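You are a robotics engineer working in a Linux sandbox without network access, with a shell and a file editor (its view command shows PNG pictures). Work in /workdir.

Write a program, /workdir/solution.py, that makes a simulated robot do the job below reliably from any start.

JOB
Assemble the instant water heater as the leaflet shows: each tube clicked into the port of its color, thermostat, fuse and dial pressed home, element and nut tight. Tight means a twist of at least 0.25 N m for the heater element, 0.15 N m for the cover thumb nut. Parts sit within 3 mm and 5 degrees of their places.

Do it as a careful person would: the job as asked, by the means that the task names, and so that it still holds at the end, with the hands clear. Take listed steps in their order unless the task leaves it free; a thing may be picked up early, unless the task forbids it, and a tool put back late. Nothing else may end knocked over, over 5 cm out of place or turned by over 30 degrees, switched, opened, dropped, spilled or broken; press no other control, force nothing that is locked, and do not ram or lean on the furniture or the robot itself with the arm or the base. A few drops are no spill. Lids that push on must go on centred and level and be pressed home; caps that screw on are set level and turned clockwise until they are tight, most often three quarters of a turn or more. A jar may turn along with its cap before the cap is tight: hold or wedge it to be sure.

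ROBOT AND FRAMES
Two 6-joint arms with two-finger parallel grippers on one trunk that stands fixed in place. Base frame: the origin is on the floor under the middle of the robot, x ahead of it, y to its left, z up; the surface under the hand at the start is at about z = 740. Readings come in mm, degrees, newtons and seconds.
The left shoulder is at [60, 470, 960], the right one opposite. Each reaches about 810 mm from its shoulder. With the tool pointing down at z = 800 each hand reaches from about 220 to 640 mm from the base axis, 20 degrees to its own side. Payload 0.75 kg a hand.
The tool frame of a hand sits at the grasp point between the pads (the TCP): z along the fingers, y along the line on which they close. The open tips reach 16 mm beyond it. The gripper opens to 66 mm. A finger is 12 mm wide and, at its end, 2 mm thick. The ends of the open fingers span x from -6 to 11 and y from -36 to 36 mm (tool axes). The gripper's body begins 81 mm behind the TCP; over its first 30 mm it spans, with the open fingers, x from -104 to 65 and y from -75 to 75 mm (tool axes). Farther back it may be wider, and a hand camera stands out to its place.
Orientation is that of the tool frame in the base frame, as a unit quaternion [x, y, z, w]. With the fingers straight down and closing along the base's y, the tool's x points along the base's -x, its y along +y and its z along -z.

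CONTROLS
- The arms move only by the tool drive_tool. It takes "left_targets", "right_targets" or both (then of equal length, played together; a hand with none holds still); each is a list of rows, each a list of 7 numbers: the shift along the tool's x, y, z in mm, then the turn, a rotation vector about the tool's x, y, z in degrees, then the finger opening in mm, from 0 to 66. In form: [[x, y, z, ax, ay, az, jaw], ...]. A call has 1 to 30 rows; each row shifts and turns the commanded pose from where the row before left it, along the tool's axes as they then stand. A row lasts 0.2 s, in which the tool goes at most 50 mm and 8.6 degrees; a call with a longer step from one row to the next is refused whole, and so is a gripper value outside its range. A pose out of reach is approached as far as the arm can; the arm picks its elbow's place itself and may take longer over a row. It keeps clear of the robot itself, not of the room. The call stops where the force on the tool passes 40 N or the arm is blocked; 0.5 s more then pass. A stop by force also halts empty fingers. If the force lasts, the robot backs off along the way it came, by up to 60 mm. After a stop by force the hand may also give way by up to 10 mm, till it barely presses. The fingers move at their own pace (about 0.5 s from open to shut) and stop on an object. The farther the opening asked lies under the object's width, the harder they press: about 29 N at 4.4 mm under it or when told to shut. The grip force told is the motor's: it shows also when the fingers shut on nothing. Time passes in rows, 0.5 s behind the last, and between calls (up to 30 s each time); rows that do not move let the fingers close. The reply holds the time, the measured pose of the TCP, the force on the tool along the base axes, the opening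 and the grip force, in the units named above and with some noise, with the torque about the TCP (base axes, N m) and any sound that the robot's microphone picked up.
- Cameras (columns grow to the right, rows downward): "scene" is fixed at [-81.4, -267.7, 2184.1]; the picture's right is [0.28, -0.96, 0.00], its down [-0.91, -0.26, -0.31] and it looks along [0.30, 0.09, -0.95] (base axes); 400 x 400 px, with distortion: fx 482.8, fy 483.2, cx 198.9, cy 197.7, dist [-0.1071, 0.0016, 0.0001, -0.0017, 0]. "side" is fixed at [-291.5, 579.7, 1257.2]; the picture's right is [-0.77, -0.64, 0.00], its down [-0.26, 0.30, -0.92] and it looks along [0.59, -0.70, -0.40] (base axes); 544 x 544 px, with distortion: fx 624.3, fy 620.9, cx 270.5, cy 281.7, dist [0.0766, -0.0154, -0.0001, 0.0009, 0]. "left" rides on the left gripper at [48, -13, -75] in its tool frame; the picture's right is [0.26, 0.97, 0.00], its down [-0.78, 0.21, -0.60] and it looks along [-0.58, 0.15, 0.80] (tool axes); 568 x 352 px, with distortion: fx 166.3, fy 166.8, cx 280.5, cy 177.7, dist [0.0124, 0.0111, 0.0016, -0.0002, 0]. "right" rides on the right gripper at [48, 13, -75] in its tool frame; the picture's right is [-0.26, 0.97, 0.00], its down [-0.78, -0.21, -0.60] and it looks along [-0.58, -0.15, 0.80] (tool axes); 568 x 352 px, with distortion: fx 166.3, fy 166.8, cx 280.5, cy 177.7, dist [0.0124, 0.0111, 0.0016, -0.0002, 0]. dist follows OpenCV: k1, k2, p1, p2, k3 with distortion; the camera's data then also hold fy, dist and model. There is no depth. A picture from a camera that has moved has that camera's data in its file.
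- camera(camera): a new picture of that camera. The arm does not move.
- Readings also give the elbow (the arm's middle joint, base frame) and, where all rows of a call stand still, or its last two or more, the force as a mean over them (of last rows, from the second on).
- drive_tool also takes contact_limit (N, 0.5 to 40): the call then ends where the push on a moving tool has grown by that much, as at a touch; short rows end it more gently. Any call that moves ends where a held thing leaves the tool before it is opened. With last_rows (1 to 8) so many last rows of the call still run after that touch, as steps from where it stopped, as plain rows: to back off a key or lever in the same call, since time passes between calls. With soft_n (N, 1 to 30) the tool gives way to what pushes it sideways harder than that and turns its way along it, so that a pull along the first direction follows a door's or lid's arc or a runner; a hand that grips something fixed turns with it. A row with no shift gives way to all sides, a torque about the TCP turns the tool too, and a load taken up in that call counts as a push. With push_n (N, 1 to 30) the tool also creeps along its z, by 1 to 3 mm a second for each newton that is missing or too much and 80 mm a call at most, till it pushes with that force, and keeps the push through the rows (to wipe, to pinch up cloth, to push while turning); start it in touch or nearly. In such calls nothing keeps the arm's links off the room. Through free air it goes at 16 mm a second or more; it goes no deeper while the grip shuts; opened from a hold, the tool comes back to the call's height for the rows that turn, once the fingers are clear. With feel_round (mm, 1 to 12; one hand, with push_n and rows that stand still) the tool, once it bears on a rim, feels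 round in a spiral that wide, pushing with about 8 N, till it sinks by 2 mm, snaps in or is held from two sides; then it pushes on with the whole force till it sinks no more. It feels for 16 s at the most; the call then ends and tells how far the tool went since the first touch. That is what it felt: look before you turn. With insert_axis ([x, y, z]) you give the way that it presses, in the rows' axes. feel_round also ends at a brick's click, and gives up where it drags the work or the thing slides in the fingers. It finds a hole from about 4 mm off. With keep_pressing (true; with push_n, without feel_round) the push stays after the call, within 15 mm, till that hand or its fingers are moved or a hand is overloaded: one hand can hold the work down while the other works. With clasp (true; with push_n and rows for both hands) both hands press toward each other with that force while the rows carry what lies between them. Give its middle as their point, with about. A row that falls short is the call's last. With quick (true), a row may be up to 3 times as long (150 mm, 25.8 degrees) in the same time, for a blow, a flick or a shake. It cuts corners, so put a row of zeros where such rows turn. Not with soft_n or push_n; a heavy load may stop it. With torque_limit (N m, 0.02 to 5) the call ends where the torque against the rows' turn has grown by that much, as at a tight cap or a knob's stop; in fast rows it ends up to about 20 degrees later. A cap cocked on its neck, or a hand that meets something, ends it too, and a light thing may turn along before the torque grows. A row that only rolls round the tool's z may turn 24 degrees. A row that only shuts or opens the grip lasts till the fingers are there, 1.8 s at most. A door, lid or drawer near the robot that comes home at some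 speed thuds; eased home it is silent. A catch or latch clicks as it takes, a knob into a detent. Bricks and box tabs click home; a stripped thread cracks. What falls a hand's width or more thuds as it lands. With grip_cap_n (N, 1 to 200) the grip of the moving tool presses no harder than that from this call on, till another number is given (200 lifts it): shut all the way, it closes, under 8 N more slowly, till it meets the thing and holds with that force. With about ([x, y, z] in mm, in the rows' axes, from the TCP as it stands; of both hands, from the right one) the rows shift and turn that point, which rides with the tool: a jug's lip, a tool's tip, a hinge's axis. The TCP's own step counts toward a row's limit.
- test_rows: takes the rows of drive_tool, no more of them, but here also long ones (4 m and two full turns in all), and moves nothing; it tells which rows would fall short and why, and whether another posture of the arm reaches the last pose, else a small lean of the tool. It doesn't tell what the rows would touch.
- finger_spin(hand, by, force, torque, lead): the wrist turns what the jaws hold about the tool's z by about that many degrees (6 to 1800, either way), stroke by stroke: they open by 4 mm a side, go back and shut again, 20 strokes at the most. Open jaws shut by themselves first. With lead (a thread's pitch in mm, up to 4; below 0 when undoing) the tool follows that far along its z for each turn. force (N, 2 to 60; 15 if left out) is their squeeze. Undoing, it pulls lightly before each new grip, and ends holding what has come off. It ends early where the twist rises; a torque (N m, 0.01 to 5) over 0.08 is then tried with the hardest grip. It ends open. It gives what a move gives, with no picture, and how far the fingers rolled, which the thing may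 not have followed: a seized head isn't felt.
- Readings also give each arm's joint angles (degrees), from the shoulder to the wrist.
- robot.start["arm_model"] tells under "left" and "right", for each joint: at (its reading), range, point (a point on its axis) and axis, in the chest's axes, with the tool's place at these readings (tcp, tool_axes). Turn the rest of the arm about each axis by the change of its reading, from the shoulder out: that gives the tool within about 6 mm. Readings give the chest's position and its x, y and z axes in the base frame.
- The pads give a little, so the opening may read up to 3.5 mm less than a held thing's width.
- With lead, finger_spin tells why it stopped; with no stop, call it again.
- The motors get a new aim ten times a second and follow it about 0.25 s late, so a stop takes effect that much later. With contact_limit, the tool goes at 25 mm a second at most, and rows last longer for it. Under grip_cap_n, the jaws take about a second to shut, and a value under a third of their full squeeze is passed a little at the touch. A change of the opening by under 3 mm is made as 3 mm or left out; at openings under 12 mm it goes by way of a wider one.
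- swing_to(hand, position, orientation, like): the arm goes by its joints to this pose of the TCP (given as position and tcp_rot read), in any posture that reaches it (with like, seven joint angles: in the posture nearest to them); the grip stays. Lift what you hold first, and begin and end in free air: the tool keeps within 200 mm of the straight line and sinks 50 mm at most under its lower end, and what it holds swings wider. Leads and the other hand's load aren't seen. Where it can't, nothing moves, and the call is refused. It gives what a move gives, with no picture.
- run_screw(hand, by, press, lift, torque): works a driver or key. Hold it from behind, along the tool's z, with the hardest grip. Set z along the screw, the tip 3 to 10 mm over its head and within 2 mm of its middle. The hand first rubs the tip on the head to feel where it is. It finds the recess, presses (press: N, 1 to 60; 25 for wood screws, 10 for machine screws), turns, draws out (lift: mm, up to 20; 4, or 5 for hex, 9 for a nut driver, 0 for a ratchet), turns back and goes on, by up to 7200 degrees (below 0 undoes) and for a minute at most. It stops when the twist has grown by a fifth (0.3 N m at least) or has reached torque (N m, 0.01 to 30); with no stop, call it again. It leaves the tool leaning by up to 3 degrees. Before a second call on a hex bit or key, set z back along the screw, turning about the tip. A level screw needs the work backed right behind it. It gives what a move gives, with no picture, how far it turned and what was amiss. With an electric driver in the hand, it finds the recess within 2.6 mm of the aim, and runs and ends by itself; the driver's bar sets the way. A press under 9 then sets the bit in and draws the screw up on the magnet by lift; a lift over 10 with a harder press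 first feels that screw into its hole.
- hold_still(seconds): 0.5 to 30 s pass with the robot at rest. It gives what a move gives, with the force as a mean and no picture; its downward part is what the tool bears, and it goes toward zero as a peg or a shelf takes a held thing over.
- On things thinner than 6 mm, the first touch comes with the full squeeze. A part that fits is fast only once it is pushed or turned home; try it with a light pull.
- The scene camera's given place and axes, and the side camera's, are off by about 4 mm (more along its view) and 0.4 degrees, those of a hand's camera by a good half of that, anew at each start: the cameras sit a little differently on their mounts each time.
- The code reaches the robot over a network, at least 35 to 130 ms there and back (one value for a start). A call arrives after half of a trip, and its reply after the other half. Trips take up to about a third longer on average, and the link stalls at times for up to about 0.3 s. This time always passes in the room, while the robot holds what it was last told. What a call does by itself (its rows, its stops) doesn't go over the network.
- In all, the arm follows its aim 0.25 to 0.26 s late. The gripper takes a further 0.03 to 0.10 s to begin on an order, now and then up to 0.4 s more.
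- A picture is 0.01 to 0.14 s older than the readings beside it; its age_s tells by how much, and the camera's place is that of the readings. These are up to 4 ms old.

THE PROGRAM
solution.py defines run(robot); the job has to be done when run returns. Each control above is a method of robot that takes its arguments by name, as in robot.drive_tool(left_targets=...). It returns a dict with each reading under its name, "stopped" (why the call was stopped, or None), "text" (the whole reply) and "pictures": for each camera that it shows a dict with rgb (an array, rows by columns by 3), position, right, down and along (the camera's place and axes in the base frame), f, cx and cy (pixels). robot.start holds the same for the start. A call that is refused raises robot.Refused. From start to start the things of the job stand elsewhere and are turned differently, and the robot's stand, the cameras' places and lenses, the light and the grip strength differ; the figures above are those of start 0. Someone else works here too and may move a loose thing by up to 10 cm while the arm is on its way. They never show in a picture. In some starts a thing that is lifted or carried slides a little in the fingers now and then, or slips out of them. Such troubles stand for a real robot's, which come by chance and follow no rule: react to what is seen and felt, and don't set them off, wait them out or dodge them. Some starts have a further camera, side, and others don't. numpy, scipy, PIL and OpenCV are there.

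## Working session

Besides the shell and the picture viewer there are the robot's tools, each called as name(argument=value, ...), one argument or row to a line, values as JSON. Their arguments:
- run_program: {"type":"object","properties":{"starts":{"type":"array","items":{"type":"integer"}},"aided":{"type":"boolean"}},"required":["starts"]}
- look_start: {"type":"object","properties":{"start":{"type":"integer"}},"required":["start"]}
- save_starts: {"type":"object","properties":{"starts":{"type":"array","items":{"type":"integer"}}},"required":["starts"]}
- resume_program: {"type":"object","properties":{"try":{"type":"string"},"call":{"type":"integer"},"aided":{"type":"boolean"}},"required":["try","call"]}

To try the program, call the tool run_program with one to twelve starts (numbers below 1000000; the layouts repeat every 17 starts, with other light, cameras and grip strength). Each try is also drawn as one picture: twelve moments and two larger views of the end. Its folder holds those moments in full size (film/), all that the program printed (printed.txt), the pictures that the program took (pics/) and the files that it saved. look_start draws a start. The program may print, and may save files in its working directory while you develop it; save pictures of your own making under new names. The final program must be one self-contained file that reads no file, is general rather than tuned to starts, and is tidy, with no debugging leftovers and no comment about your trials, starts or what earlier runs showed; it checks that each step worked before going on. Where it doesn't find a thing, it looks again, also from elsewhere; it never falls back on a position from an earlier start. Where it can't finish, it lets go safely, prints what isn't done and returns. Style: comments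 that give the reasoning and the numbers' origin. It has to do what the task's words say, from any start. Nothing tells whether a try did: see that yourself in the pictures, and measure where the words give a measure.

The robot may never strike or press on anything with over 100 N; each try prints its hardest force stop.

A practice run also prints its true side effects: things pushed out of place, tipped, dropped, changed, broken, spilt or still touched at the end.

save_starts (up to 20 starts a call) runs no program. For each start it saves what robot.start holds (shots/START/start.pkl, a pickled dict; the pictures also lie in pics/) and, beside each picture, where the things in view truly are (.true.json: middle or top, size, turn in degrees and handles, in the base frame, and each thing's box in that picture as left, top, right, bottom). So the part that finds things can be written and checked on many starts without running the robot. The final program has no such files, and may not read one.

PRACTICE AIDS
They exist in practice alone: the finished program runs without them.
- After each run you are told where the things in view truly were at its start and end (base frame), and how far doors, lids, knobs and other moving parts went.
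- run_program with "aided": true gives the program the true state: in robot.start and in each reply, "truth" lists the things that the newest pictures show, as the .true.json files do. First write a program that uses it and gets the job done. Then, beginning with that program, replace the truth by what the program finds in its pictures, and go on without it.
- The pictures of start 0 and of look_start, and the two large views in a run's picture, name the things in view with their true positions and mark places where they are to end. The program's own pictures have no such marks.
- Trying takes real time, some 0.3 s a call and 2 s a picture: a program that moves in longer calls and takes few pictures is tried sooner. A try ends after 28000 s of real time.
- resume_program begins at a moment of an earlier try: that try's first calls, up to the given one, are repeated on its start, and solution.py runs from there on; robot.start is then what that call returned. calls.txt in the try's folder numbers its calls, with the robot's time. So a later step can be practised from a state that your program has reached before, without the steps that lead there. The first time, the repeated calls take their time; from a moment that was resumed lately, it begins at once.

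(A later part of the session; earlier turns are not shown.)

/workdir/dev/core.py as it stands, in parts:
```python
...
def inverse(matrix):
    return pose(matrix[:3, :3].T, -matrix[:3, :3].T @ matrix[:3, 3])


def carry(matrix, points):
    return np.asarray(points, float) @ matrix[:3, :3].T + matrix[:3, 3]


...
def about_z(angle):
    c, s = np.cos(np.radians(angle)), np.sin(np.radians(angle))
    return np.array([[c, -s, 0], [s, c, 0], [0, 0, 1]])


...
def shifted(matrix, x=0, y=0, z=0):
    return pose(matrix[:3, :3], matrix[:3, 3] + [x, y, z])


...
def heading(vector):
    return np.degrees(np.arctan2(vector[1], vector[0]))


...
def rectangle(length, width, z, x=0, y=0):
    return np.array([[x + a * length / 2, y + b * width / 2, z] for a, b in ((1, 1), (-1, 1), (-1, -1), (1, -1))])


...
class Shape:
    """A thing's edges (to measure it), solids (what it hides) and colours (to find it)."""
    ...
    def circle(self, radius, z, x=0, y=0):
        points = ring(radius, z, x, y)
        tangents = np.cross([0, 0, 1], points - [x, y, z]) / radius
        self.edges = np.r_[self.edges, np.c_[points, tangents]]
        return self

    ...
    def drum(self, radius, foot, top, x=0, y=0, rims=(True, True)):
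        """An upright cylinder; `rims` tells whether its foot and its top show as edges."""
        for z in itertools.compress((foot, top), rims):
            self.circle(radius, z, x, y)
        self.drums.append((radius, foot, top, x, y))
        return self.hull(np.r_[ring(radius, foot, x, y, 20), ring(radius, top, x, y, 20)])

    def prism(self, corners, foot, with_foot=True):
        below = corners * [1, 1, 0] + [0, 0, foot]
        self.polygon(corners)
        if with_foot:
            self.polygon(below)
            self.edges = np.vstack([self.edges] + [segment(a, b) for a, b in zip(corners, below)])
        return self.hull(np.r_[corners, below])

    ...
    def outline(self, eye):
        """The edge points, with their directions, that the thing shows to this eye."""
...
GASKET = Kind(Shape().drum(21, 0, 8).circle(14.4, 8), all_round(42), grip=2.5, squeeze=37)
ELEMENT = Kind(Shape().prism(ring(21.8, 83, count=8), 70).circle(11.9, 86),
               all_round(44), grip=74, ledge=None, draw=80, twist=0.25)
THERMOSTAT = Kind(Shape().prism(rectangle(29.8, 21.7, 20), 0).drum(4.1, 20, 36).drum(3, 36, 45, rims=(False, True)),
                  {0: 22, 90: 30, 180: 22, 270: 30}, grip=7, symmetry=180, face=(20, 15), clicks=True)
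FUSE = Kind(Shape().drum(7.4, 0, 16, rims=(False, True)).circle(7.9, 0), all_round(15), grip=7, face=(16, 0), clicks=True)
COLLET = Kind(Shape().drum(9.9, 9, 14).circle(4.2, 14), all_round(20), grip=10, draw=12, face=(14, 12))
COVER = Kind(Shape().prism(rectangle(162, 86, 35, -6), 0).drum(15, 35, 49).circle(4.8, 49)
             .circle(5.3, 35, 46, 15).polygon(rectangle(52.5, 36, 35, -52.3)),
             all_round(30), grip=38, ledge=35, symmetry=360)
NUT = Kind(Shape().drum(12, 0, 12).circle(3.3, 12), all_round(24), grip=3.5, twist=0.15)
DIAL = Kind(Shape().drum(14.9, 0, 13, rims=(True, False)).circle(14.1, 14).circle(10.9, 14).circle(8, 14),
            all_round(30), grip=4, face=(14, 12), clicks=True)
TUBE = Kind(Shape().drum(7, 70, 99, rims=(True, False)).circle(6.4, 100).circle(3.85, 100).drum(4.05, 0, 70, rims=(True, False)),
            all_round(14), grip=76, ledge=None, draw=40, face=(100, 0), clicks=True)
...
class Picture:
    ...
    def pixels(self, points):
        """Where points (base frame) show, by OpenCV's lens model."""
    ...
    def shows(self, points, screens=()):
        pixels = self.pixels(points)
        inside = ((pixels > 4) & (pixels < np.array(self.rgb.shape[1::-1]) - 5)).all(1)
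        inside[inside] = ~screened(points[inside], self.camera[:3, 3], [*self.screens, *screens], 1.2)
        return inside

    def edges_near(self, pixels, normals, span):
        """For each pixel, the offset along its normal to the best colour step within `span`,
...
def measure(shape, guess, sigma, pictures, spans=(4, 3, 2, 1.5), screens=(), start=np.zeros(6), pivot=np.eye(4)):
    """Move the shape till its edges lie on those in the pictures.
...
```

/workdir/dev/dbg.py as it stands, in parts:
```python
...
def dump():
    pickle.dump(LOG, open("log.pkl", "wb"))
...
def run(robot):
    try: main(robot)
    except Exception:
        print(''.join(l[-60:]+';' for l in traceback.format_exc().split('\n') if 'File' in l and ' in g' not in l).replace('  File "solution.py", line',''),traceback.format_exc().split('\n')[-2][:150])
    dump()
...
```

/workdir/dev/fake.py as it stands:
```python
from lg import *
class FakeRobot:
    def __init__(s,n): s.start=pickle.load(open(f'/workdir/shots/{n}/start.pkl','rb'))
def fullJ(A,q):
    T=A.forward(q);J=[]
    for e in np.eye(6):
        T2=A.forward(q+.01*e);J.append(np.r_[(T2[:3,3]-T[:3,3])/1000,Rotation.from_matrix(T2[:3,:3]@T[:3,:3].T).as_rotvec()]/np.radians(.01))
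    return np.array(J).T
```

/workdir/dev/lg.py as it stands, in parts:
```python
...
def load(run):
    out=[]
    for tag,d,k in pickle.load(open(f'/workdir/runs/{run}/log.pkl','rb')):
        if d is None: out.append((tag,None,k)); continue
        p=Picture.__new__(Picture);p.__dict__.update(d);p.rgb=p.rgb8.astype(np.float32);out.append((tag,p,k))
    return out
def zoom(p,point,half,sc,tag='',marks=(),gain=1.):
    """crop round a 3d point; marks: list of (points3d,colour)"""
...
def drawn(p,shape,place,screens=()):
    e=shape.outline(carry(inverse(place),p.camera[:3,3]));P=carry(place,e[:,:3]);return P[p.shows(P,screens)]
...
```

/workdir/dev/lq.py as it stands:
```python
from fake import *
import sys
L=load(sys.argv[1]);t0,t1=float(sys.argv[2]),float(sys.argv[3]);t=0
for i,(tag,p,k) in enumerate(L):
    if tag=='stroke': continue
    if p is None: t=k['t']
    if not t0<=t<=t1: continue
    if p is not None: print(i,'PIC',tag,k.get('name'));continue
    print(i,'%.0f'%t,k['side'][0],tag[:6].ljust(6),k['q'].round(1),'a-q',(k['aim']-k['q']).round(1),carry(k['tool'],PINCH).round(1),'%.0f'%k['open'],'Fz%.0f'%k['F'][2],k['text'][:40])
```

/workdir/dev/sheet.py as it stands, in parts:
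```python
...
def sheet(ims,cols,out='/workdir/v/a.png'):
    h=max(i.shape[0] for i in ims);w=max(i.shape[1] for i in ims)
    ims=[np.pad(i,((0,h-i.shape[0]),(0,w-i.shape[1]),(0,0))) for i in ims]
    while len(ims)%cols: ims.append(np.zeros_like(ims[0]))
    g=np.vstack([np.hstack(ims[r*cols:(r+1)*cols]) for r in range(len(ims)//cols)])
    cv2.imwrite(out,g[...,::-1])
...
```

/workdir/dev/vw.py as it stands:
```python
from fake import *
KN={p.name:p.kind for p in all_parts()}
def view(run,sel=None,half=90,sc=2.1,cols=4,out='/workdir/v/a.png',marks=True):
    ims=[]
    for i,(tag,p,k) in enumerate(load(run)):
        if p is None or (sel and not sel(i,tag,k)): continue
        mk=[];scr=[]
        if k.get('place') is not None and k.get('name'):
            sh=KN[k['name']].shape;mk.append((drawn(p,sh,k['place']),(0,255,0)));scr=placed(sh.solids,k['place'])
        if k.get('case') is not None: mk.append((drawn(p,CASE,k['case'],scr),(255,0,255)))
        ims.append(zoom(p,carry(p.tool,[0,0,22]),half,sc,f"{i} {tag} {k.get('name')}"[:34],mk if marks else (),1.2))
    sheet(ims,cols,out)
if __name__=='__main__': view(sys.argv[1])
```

run_program(
  starts=[0,7],
  aided=true,
)

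```text
start 0: the program ran to its end; ended at 856 s after 401 calls; force stops 0; side effects: inst collet2 is still touched; picture: runs/022_start0/film.png
truly, at the start (base frame, mm): instant heater case middle [368.0, -94.0, 839.0], turned 16.0 degrees; heater gasket middle [275.0, 240.0, 748.0], turned -79.0 degrees; port collet middle [355.0, -264.0, 751.0], turned -90.0 degrees; port collet middle [355.0, -334.0, 751.0], turned -90.0 degrees; port collet middle [355.0, -404.0, 751.0], turned -90.0 degrees; wiring cover middle [475.0, 209.0, 768.0], turned -79.0 degrees; heater element middle [308.0, 103.0, 790.0], turned -79.0 degrees; thermostat middle [294.0, 172.0, 766.0], turned -79.0 degrees; thermal fuse middle [348.0, 254.0, 752.0], turned -79.0 degrees; cover thumb nut middle [275.0, -284.0, 750.0], turned -90.0 degrees; thermostat dial middle [275.0, -384.0, 751.0], turned -90.0 degrees; blue inlet tube middle [455.0, -264.0, 794.0], turned -90.0 degrees; white vent tube middle [455.0, -334.0, 794.0], turned -90.0 degrees; red outlet tube middle [455.0, -404.0, 794.0], turned -90.0 degrees; tube tray middle [375.0, -334.0, 757.0], turned -90.0 degrees; heater tray middle [392.0, 192.0, 778.0], turned -79.0 degrees
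truly, at the end (base frame, mm): instant heater case middle [368.0, -94.0, 839.0], turned 16.0 degrees; heater gasket middle [275.0, 240.0, 748.0], turned -79.0 degrees; port collet middle [355.0, -264.0, 751.0], turned -90.0 degrees; port collet middle [355.0, -334.0, 751.0], turned -90.0 degrees; port collet middle [429.0, -27.0, 938.0], turned -47.0 degrees; wiring cover middle [475.0, 209.0, 768.0], turned -79.0 degrees; heater element middle [308.0, 103.0, 790.0], turned -79.0 degrees; thermostat middle [294.0, 172.0, 766.0], turned -79.0 degrees; thermal fuse middle [348.0, 254.0, 752.0], turned -79.0 degrees; cover thumb nut middle [275.0, -284.0, 750.0], turned -90.0 degrees; thermostat dial middle [275.0, -384.0, 751.0], turned -90.0 degrees; blue inlet tube middle [455.0, -264.0, 794.0], turned -90.0 degrees; white vent tube middle [455.0, -334.0, 794.0], turned -90.0 degrees; red outlet tube middle [455.0, -404.0, 794.0], turned -90.0 degrees; heater tray middle [392.0, 192.0, 778.0], turned -79.0 degrees; tube tray middle [375.0, -334.0, 757.0], turned -90.0 degrees
  heldlost
  heldlost
  heldlost
  heldlost
  heldlost
  heldlost
  heldlost
  heldlost
  heldlost
  heldlost
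  heldlost
  heldlost
  heldlost
  heldlost
  heldlost
  heldlost
  heldlost

start 7: the program ran to its end; ended at 545 s after 259 calls; force stops 0; side effects: inst collet2 is still touched; inst case is still touched; picture: runs/022_start7/film.png
truly, at the start (base frame, mm): instant heater case middle [453.0, -33.0, 839.0], turned -17.0 degrees; heater gasket middle [326.0, 286.0, 748.0], turned -89.0 degrees; port collet middle [408.0, -298.0, 751.0], turned -85.0 degrees; port collet middle [415.0, -368.0, 751.0], turned -85.0 degrees; port collet middle [421.0, -438.0, 751.0], turned -85.0 degrees; wiring cover middle [517.0, 219.0, 768.0], turned -89.0 degrees; heater element middle [332.0, 146.0, 790.0], turned -89.0 degrees; thermostat middle [332.0, 216.0, 766.0], turned -89.0 degrees; thermal fuse middle [401.0, 287.0, 752.0], turned -89.0 degrees; cover thumb nut middle [330.0, -326.0, 750.0], turned -85.0 degrees; thermostat dial middle [340.0, -425.0, 751.0], turned -85.0 degrees; blue inlet tube middle [508.0, -289.0, 794.0], turned -85.0 degrees; white vent tube middle [514.0, -359.0, 794.0], turned -85.0 degrees; red outlet tube middle [521.0, -428.0, 794.0], turned -85.0 degrees; tube tray middle [435.0, -366.0, 757.0], turned -85.0 degrees; heater tray middle [432.0, 218.0, 778.0], turned -89.0 degrees
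truly, at the end (base frame, mm): instant heater case middle [453.0, -35.0, 839.0], turned -18.0 degrees; heater gasket middle [326.0, 286.0, 748.0], turned -89.0 degrees; port collet middle [409.0, -297.0, 751.0], turned -85.0 degrees; port collet middle [415.0, -367.0, 751.0], turned -85.0 degrees; port collet middle [472.0, 15.0, 931.0], turned -122.0 degrees; wiring cover middle [517.0, 219.0, 768.0], turned -89.0 degrees; heater element middle [332.0, 146.0, 790.0], turned -89.0 degrees; thermostat middle [332.0, 216.0, 766.0], turned -89.0 degrees; thermal fuse middle [401.0, 287.0, 752.0], turned -89.0 degrees; cover thumb nut middle [332.0, -324.0, 750.0], turned -84.0 degrees; thermostat dial middle [341.0, -424.0, 751.0], turned -85.0 degrees; blue inlet tube middle [508.0, -288.0, 794.0], turned -85.0 degrees; white vent tube middle [514.0, -358.0, 794.0], turned -86.0 degrees; red outlet tube middle [522.0, -427.0, 794.0], turned -85.0 degrees; heater tray middle [432.0, 218.0, 778.0], turned -89.0 degrees; blue work t-shirt middle [827.0, 48.0, 780.0], its own corners (two of the hem, then the upper outer ends) [[710.0, 58.0, 742.0], [838.0, 67.0, 742.0], [726.0, -56.0, 742.0], [754.0, 119.0, 741.0]], the middle of its top edge [961.0, 24.0, 745.0], 13% lying open
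  heldlost
  heldlost
  heldlost
  heldlost
  heldlost
  heldlost
  heldlost
  heldlost
  heldlost
  heldlost
  heldlost
  heldlost
  heldlost
  heldlost
  heldlost
  heldlost
  heldlost
```

```bash
cd /workdir/dev; python3 - <<'E'
from vw import *
for run in('022_start0','022_start7'):
  for i,(tag,p,k) in enumerate(load(run)):
    if tag=='trial': print(k['lean'],round(k['t']),k['method'],k['a'].round(1),k['b'].round(1),k['F'],k['text'][:110])
E
```

```text
3 106 H [ 3.4  0.9 11.9] [ 4.9  2.2 10.5] 6.6 
3 137 F [ 2.4  0.1 11. ] [ 6.9  2.4 10.2] 12.0 the right tool went since the first touch: [2.2, 1.1, -1.2]
3 164 H [ 0.3  2.9 11.7] [ 2.2  3.2 10.9] 9.7 
3 199 F [ 0.7  2.3 10.8] [-1.6 -1.   2.5] -0.6 the right tool went since the first touch: [-2.3, -6.2, -8.0] | stopped in row 2 (right hand): it sank and bea
3 227 H [-1.1  0.4 11.8] [-1.7 -0.6  5.1] 6.7 
3 246 F [-2.6 -0.4 10.9] [-1.   0.1  4.8] -0.2 the right tool went since the first touch: [0.2, -1.4, -5.4] | stopped in row 2 (right hand): it sank and bear
3 271 H [ 0.5 -2.  12. ] [ 2.7 -3.5 11.6] 12.5 
3 295 F [ 0.3 -1.6 11.5] [0.6 0.5 5.2] 0.5 the right tool went since the first touch: [-1.0, 0.8, -5.5] | stopped in row 2 (right hand): it sank and bear
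3 319 H [ 0.3 -0.1  8.3] [-0.1  0.5  6.8] 7.9 
3 353 F [ 1.8  0.5 11.6] [9.4 4.1 5.4] -2.7 the right tool went since the first touch: [5.4, 4.7, -6.0] | stopped in row 2 (right hand): it sank and bears
3 381 H [ 2.7  2.4 10.8] [ 3.4  1.8 10.2] 7.0 
3 420 F [ 3.2  5.  40.5] [  8.5   5.6 -10.3] 8.0 the right tool went since the first touch: [2.2, -2.6, -2.9]
3 456 H [-1.   0.1 12.9] [-2.5 -1.3  0.8] 0.6 
3 474 F [-1.5  0.8 11.6] [  0.5   2.6 -15.5] -2.5 the right tool went since the first touch: [0.7, 0.7, -9.0] | stopped in row 2 (right hand): it sank and bears
3 505 H [ 1.2 -1.7 11.2] [-1.4 -3.3  2.6] -2.3 
3 541 F [-0.6 -2.7 11.2] [  0.3   2.5 -30.7] 12.0 the right tool went since the first touch: [-2.8, 1.3, 0.1]
3 577 H [ 5.3  4.5 29.2] [1.5 2.3 8.7] -2.5 
3 620 F [ 4.5  1.2 11.6] [  6.7   1.7 -40.7] 7.6 the right tool went since the first touch: [0.4, -1.8, -1.0]
3 656 H [-0.3  2.1 11.1] [-1.7  1.6 -0.3] -2.4 
3 702 F [ 0.4  2.9 22.2] [  2.    5.1 -38.6] 12.1 the right tool went since the first touch: [0.6, 1.0, 0.3]
3 741 H [-1.9  0.2 16.1] [ -3.6  -0.3 -12. ] -0.1 
3 785 F [-2.8  0.3 10.6] [  0.5   3.  -38. ] 7.6 the right tool went since the first touch: [0.3, 0.7, 0.2]
3 820 H [ 1.2 -1.9 11.5] [ -0.  -2. -11.] -3.3 
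3 856 F [-0.1 -2.2 11. ] [  0.8  -1.1 -10.6] 0.0 right hand out of reach, approached as far as the arm can: row 2 (row 2: joint 3 at its end (1 is at the shoul
24 115 H [ 1.  -0.3  9.1] [1.  1.7 6.7] 1.6 
24 152 F [ 2.   2.9 11.6] [2.6 6.8 3.6] 10.7 the right tool went since the first touch: [-2.0, -1.3, -4.3]
24 177 H [-0.   2.   8.6] [-3.8  3.5  3.7] 4.5 
24 198 F [-0.5  4.4 11.7] [ 2.5 12.4 -3.8] -0.3 the right tool went since the first touch: [2.6, 3.3, -6.7] | stopped in row 2 (right hand): it sank and bears
24 227 H [-1.9 -0.6 10.7] [-3.   0.1  3. ] 3.8 
24 261 F [-0.3 -0.3 11.3] [0.9 4.2 2.4] 10.5 the right tool went since the first touch: [-0.3, -1.0, -0.3]
24 293 H [ 0.1 -2.3  9.7] [ 0.7 -3.5  6.6] 1.8 
24 327 F [ 1.3 -3.1  8.1] [ 3.8 11.4 -3.9] 0.6 the right tool went since the first touch: [0.8, 5.8, -6.6] | stopped in row 2 (right hand): it sank and bears
24 356 H [ 1.8  1.3 10.5] [-0.6  3.6  2.5] 2.9 
24 388 F [ 3.2  0.6 10.3] [  6.9  15.3 -10.5] -0.4 the right tool went since the first touch: [4.4, 8.7, -12.4] | stopped in row 2 (right hand): it sank and bear
24 415 H [-0.5  1.8 11.5] [-3.3  6.2  7.4] 3.4 
24 450 F [-1.2  1.8  8.8] [ 3.1 11.6 -2.7] 4.8 the right tool went since the first touch: [2.6, 3.4, -9.2]
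24 483 H [-2.5 -1.2  8.7] [-4.6  3.1  7.7] 3.3 
24 525 F [ 0.2  1.5 16.9] [ 5.7  3.5 12.6] 9.3 the right tool went since the first touch: [5.0, 0.6, -4.3]
```

```bash
cd /workdir/dev; python3 - <<'E'
from vw import *
ims=[]
for run in('022_start0','022_start7'):
  L=load(run);idx=[i for i,(t,p,k) in enumerate(L) if p is not None and t.startswith('held')]
  for i in idx[1:21:2]:
    tag,p,k=L[i];sh=COLLET.shape
    ims.append(zoom(p,carry(p.tool,[0,0,22]),45,3,f"{i} {tag}",[(drawn(p,sh,k['place']),(0,255,0))],1.8))
sheet(ims,5)
E
python3 lq.py 022_start0 90 107;python3 lq.py 022_start7 100 116
```

```text
37 91 r nudge  [59.8 29.1 75.4 -3.  77.8 -5.8] a-q [-0.1 -0.6 -0.9  0.2 -0.1 -0.2] [303.7 -55.2 903.8] 18 Fz-2 
38 92 r nudge  [59.8 29.3 75.2 -2.9 77.5 -5.8] a-q [-0.2 -0.7 -0.7  0.3 -0.1 -0.2] [304.3 -53.4 903.5] 18 Fz-1 
39 93 r dip    [59.8 29.3 75.1 -2.9 77.5 -5.8] a-q [-0.2 -0.5 -0.7  0.3 -0.  -0.2] [304.3 -53.1 902.9] 18 Fz-1 
40 103 r dip    [59.7 29.7 74.8 -2.6 77.3 -5.9] a-q [-0.   0.2 -0.4 -0.   0.1 -0.1] [305.3 -51.5 901.6] 18 Fz7 
41 104 r ease   [59.7 29.7 74.7 -2.9 77.5 -5.8] a-q [-0.1 -1.2 -0.6  0.3 -0.1 -0.1] [305.8 -52.1 901.7] 18 Fz-1 
42 106 r follow [59.7 28.8 73.2 -3.1 79.6 -5.9] a-q [ 0.  -0.9 -0.8  0.2  0.3  0.1] [306.9 -52.  917.6] 18 Fz-1 
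38 101 r dip    [55.1 40.1 58.4 -0.5 58.5 -2.5] a-q [-0.1 -0.3 -1.4 -0.1  0.4 -0. ] [406.   37.3 907.5] 18 Fz2 
39 102 r dip    [55.1 40.4 58.4 -0.4 58.8 -2.5] a-q [-0.1 -0.3 -1.4 -0.1  0.1 -0. ] [405.3  36.1 903.9] 18 Fz0 
40 111 r dip    [55.1 40.9 58.  -0.5 58.6 -2.5] a-q [-0.2 -0.2 -1.  -0.   0.3 -0. ] [405.8  38.  901.5] 18 Fz2 
41 113 r ease   [55.2 40.8 58.2 -0.6 58.4 -2.5] a-q [-0.  -1.3 -1.1  0.1  0.3  0. ] [405.8  38.  901.5] 18 Fz3 
42 115 r follow [55.2 40.1 56.5 -0.7 60.7 -2.6] a-q [ 0.  -1.2 -1.   0.1  0.1  0.2] [405.9  37.6 916.3] 18 Fz0 Traceback (most recent call last):
  File "/workdir/dev/lq.py", line 9, in <module>
    print(i,'%.0f'%t,k['side'][0],tag[:6].ljust(6),k['q'].round(1),'a-q',(k['aim']-k['q']).round(1),carry(k['tool'],PINCH).round(1),'%.0f'%k['open'],'Fz%.0f'%k['F'][2],k['text'][:40])
                     ~^^^^^^^^
KeyError: 'side'
Traceback (most recent call last):
  File "/workdir/dev/lq.py", line 9, in <module>
    print(i,'%.0f'%t,k['side'][0],tag[:6].ljust(6),k['q'].round(1),'a-q',(k['aim']-k['q']).round(1),carry(k['tool'],PINCH).round(1),'%.0f'%k['open'],'Fz%.0f'%k['F'][2],k['text'][:40])
                     ~^^^^^^^^
KeyError: 'side'
```

View /workdir/v/a.png

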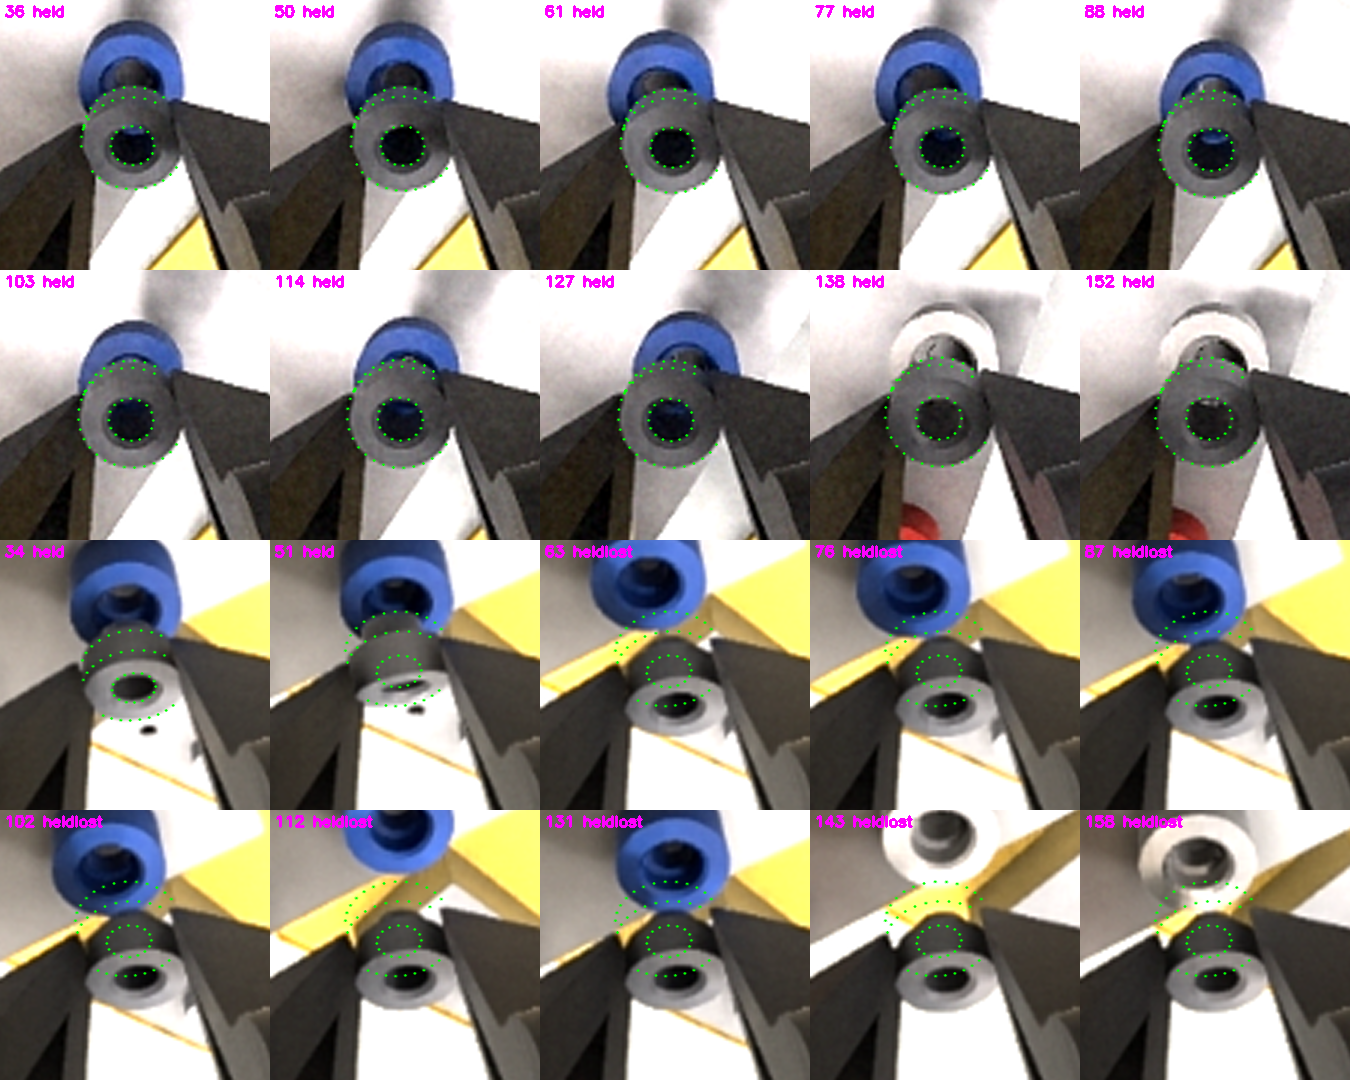

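```bash
cd /workdir/dev; sed -i "s/if tag=='stroke': continue/if tag in('stroke','trial'): continue/" lq.py; python3 - <<'E'
from vw import *
for run,n in(('022_start0',9),('022_start7',4),('021_start0',99)):
  L=load(run);c=0
  for i,(tag,p,k) in enumerate(L):
    if p is not None and (tag.startswith('held') or tag=='standing') and (run[:3]=='022' or 'collet for the w' in k['name'] or 'collet for the b' in k['name'] or 'blue tube' in k['name']):
        c+=1
        if c>n: break
        h=inverse(p.tool)@k['place'];g=KN[k['name']].grip
        print(run,i,tag,k['name'][-9:],carry(h,(0,0,g)).round(1),'tilt',(Rotation.from_matrix(k['place'][:3,:3]@about_z(-heading(k['place'][:3,0]))).as_rotvec(degrees=True)[:2]).round(1),k['place'][2,3].round(1),'case',k['case'][:3,3].round(1) if 'case' in k else '')
E
```

```text
022_start0 15 standing blue port [18.8 -0.8 41.9] tilt [-0. -0.] 744.0 case 
022_start0 23 standing blue port [ 7.4  0.2 20.2] tilt [ 0. -0.] 744.1 case 
022_start0 32 held blue port [ 4.7  0.9 12.3] tilt [ 4.9 -3.1] 911.0 case [365.9 -87.  880. ]
022_start0 36 held blue port [ 4.9  1.1 11.8] tilt [-0.1 -0.4] 899.9 case [365.8 -86.7 880.2]
022_start0 47 held blue port [ 4.7  1.  11.7] tilt [ 2.7 -2. ] 910.1 case [365.6 -86.9 880.1]
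022_start0 50 held blue port [ 4.9  1.1 11.4] tilt [ 2.3 -1.6] 897.2 case [365.7 -86.7 880.1]
022_start0 57 held blue port [ 4.8  1.  10.8] tilt [ 1.3 -0.8] 909.2 case [365.9 -87.  880.1]
022_start0 61 held blue port [ 4.7  1.1 10.9] tilt [ 0.7 -0.5] 896.4 case [365.8 -86.9 879.9]
022_start0 72 held blue port [ 4.7  1.  10.8] tilt [ 2.3 -1.4] 910.6 case [365.7 -86.8 879.8]
022_start7 15 standing blue port [ 3.6 13.7 46. ] tilt [ 0. -0.] 744.0 case 
022_start7 22 standing blue port [ 2.1  1.8 20.3] tilt [0. 0.] 745.3 case 
022_start7 30 held blue port [ 3.9  0.4 15.8] tilt [ 5.8 -4.6] 912.7 case [442.7 -26.4 880. ]
022_start7 34 held blue port [ 3.9  0.5 15.4] tilt [-2.1  1.3] 898.2 case [442.9 -26.  880.1]
021_start0 529 standing hite port [10.6 15.6 42.1] tilt [ 0. -0.] 744.0 case 
021_start0 536 standing hite port [ 4.9  3.5 19.7] tilt [ 0. -0.] 744.3 case 
021_start0 545 held hite port [ 3.1  0.3 16.5] tilt [ 2.5 -2.1] 909.7 case [365.4 -87.5 880. ]
021_start0 548 held hite port [ 4.2  0.5 15.1] tilt [ 2. -2.] 897.8 case [365.8 -86.4 879.8]
021_start0 565 standing blue port [19.4 -1.4 42.6] tilt [-0. -0.] 744.0 case 
021_start0 572 standing blue port [ 5.9  0.3 20.3] tilt [-0. -0.] 744.3 case 
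021_start0 580 held blue port [ 4.8  0.4 15.6] tilt [ 3.1 -1.8] 910.5 case [365.2 -87.1 879.9]
021_start0 583 held blue port [ 6.3  1.1 12.7] tilt [ 3.2 -2.3] 899.1 case [365.2 -87.  879.9]
021_start0 1038 standing blue tube [19.9  0.6 63.2] tilt [-0. -0.] 744.0 case 
021_start0 1041 standing blue tube [ 3.   0.4 19.1] tilt [-0. -0.] 744.0 case 
021_start0 1050 held blue tube [ 2.3  0.1 16.6] tilt [ 1.7 -0.8] 915.4 case [365.2 -87.8 879.7]
021_start0 1053 held blue tube [ 2.1  0.  16.7] tilt [ 1.2 -0.9] 904.6 case [365.2 -87.9 880. ]
```

```bash
cd /workdir/dev; python3 - <<'E'
from vw import *
ims=[]
for run,idx in(('022_start7',(15,22,30)),('022_start0',(23,32,36))):
  L=load(run)
  for i in idx:
    tag,p,k=L[i];sh=COLLET.shape;P=k['place']
    ims.append(zoom(p,carry(P,[0,0,8]),32,7,f"{i} {tag}",[(drawn(p,sh,P),(0,255,0))],2.2))
sheet(ims,3)
E
```

```text
(no output)
```

View /workdir/v/a.png

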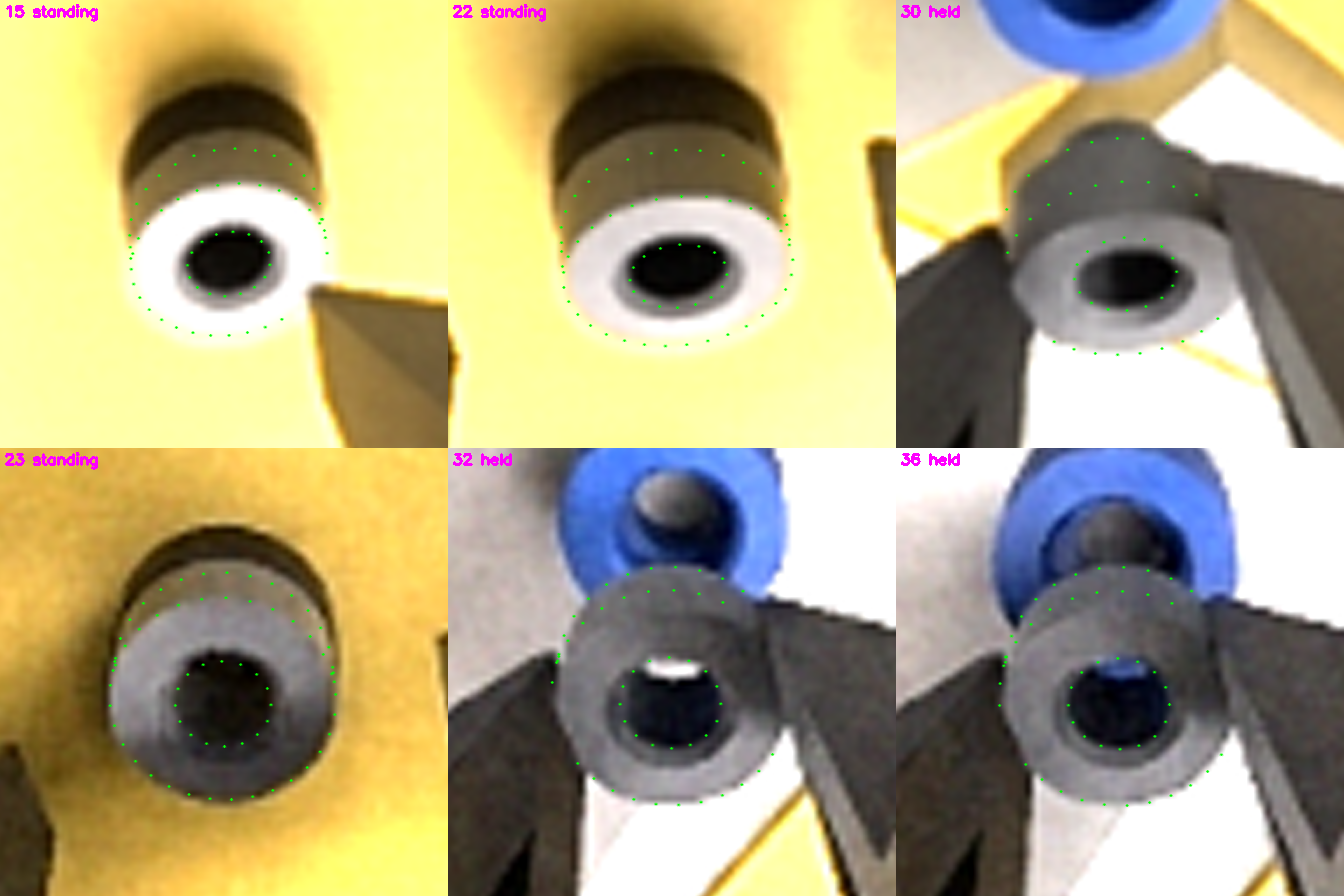

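```bash
cd /workdir/dev; cat > bias.py <<'E'
from vw import *
import glob,collections
def data(runs=('017','018','019','020','021','022','023','024','025','026')):
    D=collections.defaultdict(list)
    for r in sorted(glob.glob('/workdir/runs/*/log.pkl')):
        r=r.split('/')[-2]
        if r[:3] not in runs: continue
        for i,(tag,p,k) in enumerate(load(r)):
            if tag=='standing' and k['place'][2,3]<750:
                D[k['name'].split()[-1] if 'collet' not in k['name'] else 'collet'].append((p,shifted(k['place'],z=744-k['place'][2,3]) if k['name']!='element' else k['place'],r,i))
    return D
K=dict(cover=COVER,gasket=GASKET,element=ELEMENT,thermostat=THERMOSTAT,fuse=FUSE,collet=COLLET,nut=NUT,dial=DIAL,tube=TUBE)
def bias(shape,S):
    out=[]
    for p,P,r,i in S:
        m=measure(shape,P,(8,8,0,0,0,8),[p]);m=measure(shape,m.place,(8,8,10,0,0,8),[p],spans=(2,1.5,1.5));out.append((m.place[2,3]-P[2,3],m.support))
    return np.array(out)
if __name__=='__main__':
    D=data();pickle.dump(D,open('/tmp/D.pkl','wb'))
    for n,S in D.items():
        b=bias(K[n].shape,S);print(n,len(S),'dz median %.1f sd %.1f'%(np.median(b[:,0]),b[:,0].std()),'support',np.percentile(b[:,1],[0,20,50]).round(2))
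    ims=[]
    for n in('fuse','nut','dial','tube','thermostat'):
        for p,P,r,i in (D[n][1],D[n][-1]):
            m=measure(K[n].shape,P,(8,8,0,0,0,8),[p]);ims.append(zoom(p,carry(P,[0,0,K[n].top*(.85 if n=='tube' else .5)]),45 if n in('thermostat','tube') else 33,3.1 if n in('thermostat','tube') else 4.2,n,[(drawn(p,K[n].shape,m.place),(0,255,0))],1.8))
    sheet(ims,5)
E
python3 bias.py
```

```text
cover 18 dz median 0.3 sd 0.3 support [0.77 0.8  0.84]
gasket 16 dz median 0.5 sd 0.6 support [0.84 0.93 0.94]
element 17 dz median -0.1 sd 1.0 support [0.52 0.87 0.9 ]
thermostat 10 dz median -0.9 sd 0.6 support [0.79 0.83 0.86]
fuse 10 dz median -2.2 sd 0.9 support [0.77 0.81 0.9 ]
nut 10 dz median 1.5 sd 1.3 support [0.62 0.71 0.77]
dial 6 dz median 1.0 sd 0.8 support [0.88 0.89 0.9 ]
collet 16 dz median 2.0 sd 0.7 support [0.59 0.65 0.77]
tube 12 dz median 0.2 sd 0.8 support [0.71 0.74 0.75]
```

View /workdir/v/a.png

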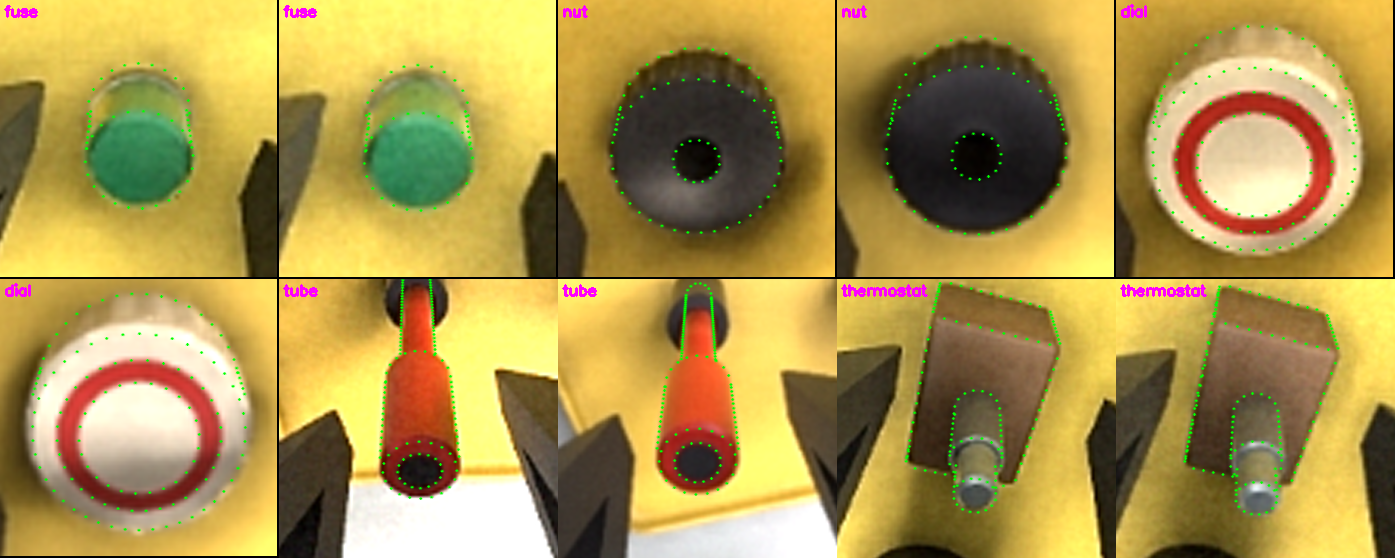

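```bash
cd /workdir/dev; cat > refit.py <<'E'
from bias import *
D=pickle.load(open('/tmp/D.pkl','rb'))
def score(shape,S):
    t=[]
    for p,P,r,i in S:
        P=measure(shape,P,(8,8,0,0,0,8),[p],spans=(3,1.5)).place
        e=shape.outline(carry(inverse(P),p.camera[:3,3]));e=e[p.shows(carry(P,e[:,:3]))]
        px=p.pixels(carry(P,e[:,:3]));al=p.pixels(carry(P,e[:,:3]+.1*e[:,3:]))-px;n=al[:,::-1]*[-1,1]/np.linalg.norm(al,axis=1)[:,None]
        o,s=p.edges_near(px,n,2);t.append(np.mean(np.exp(-(o/.6)**2)*(s>8)))
    return np.mean(t)
M=dict(collet=(lambda R,z,r,r2,z2:Shape().drum(R,z,14).circle(r,14).circle(r2,z2),[9.9,7,5.2,4.3,12.5]),
 fuse=(lambda R,top,R0,z0:Shape().drum(R,0,top,rims=(False,True)).circle(R0,z0),[7.3,16,7.7,.5]),
 nut=(lambda R,top,r,z0:Shape().drum(R,z0,top).circle(r,top),[12.1,12,3.3,0]),
 dial=(lambda R,z,a,b,top:Shape().drum(R,0,z).circle(a,top).circle(b,top),[14.9,13,10.9,8,14]),
 thermostat=(lambda a,b,h,r,z,r2:Shape().prism(rectangle(a,b,h),0).drum(r,h,z).drum(r2,z,45,rims=(False,True)),[29.8,21.7,20,4.1,36,3]))
for n,(f,v) in M.items():
    v=np.array(v,float);S=D[n][:12];best=score(f(*v),S);s0=best
    for step in(.6,.3,.15,.08):
        for j in range(len(v)):
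            for sg in(1,-1):
                while True:
                    w=v.copy();w[j]+=sg*step;s=score(f(*w),S)
                    if s>best+1e-4: best,v=s,w
                    else: break
    b=bias(f(*v),D[n]);print(n,v,'%.2f->%.2f'%(s0,best),'dz %.1f sd %.1f'%(np.median(b[:,0]),b[:,0].std()),np.percentile(b[:,1],[0,50]).round(2),flush=True)
E
time python3 refit.py
```

```text
collet [10.05  5.96  5.65  4.3  12.5 ] 0.58->0.80 dz 0.1 sd 0.5 [0.81 0.88]
fuse [ 7.3  15.77  7.7   1.7 ] 0.71->0.76 dz 0.3 sd 0.9 [0.82 0.94]
nut [12.55 10.73  3.45  2.55] 0.59->0.72 dz -0.3 sd 0.8 [0.71 0.9 ]
dial [14.9 13.6 10.9  8.  14.9] 0.74->0.79 dz 0.0 sd 0.8 [0.91 0.92]
thermostat [28.89 21.7  20.45  4.25 36.37  3.  ] 0.66->0.73 dz -0.0 sd 0.6 [0.82 0.9 ]
real	0m11.575s
user	0m11.339s
sys	0m0.360s
```

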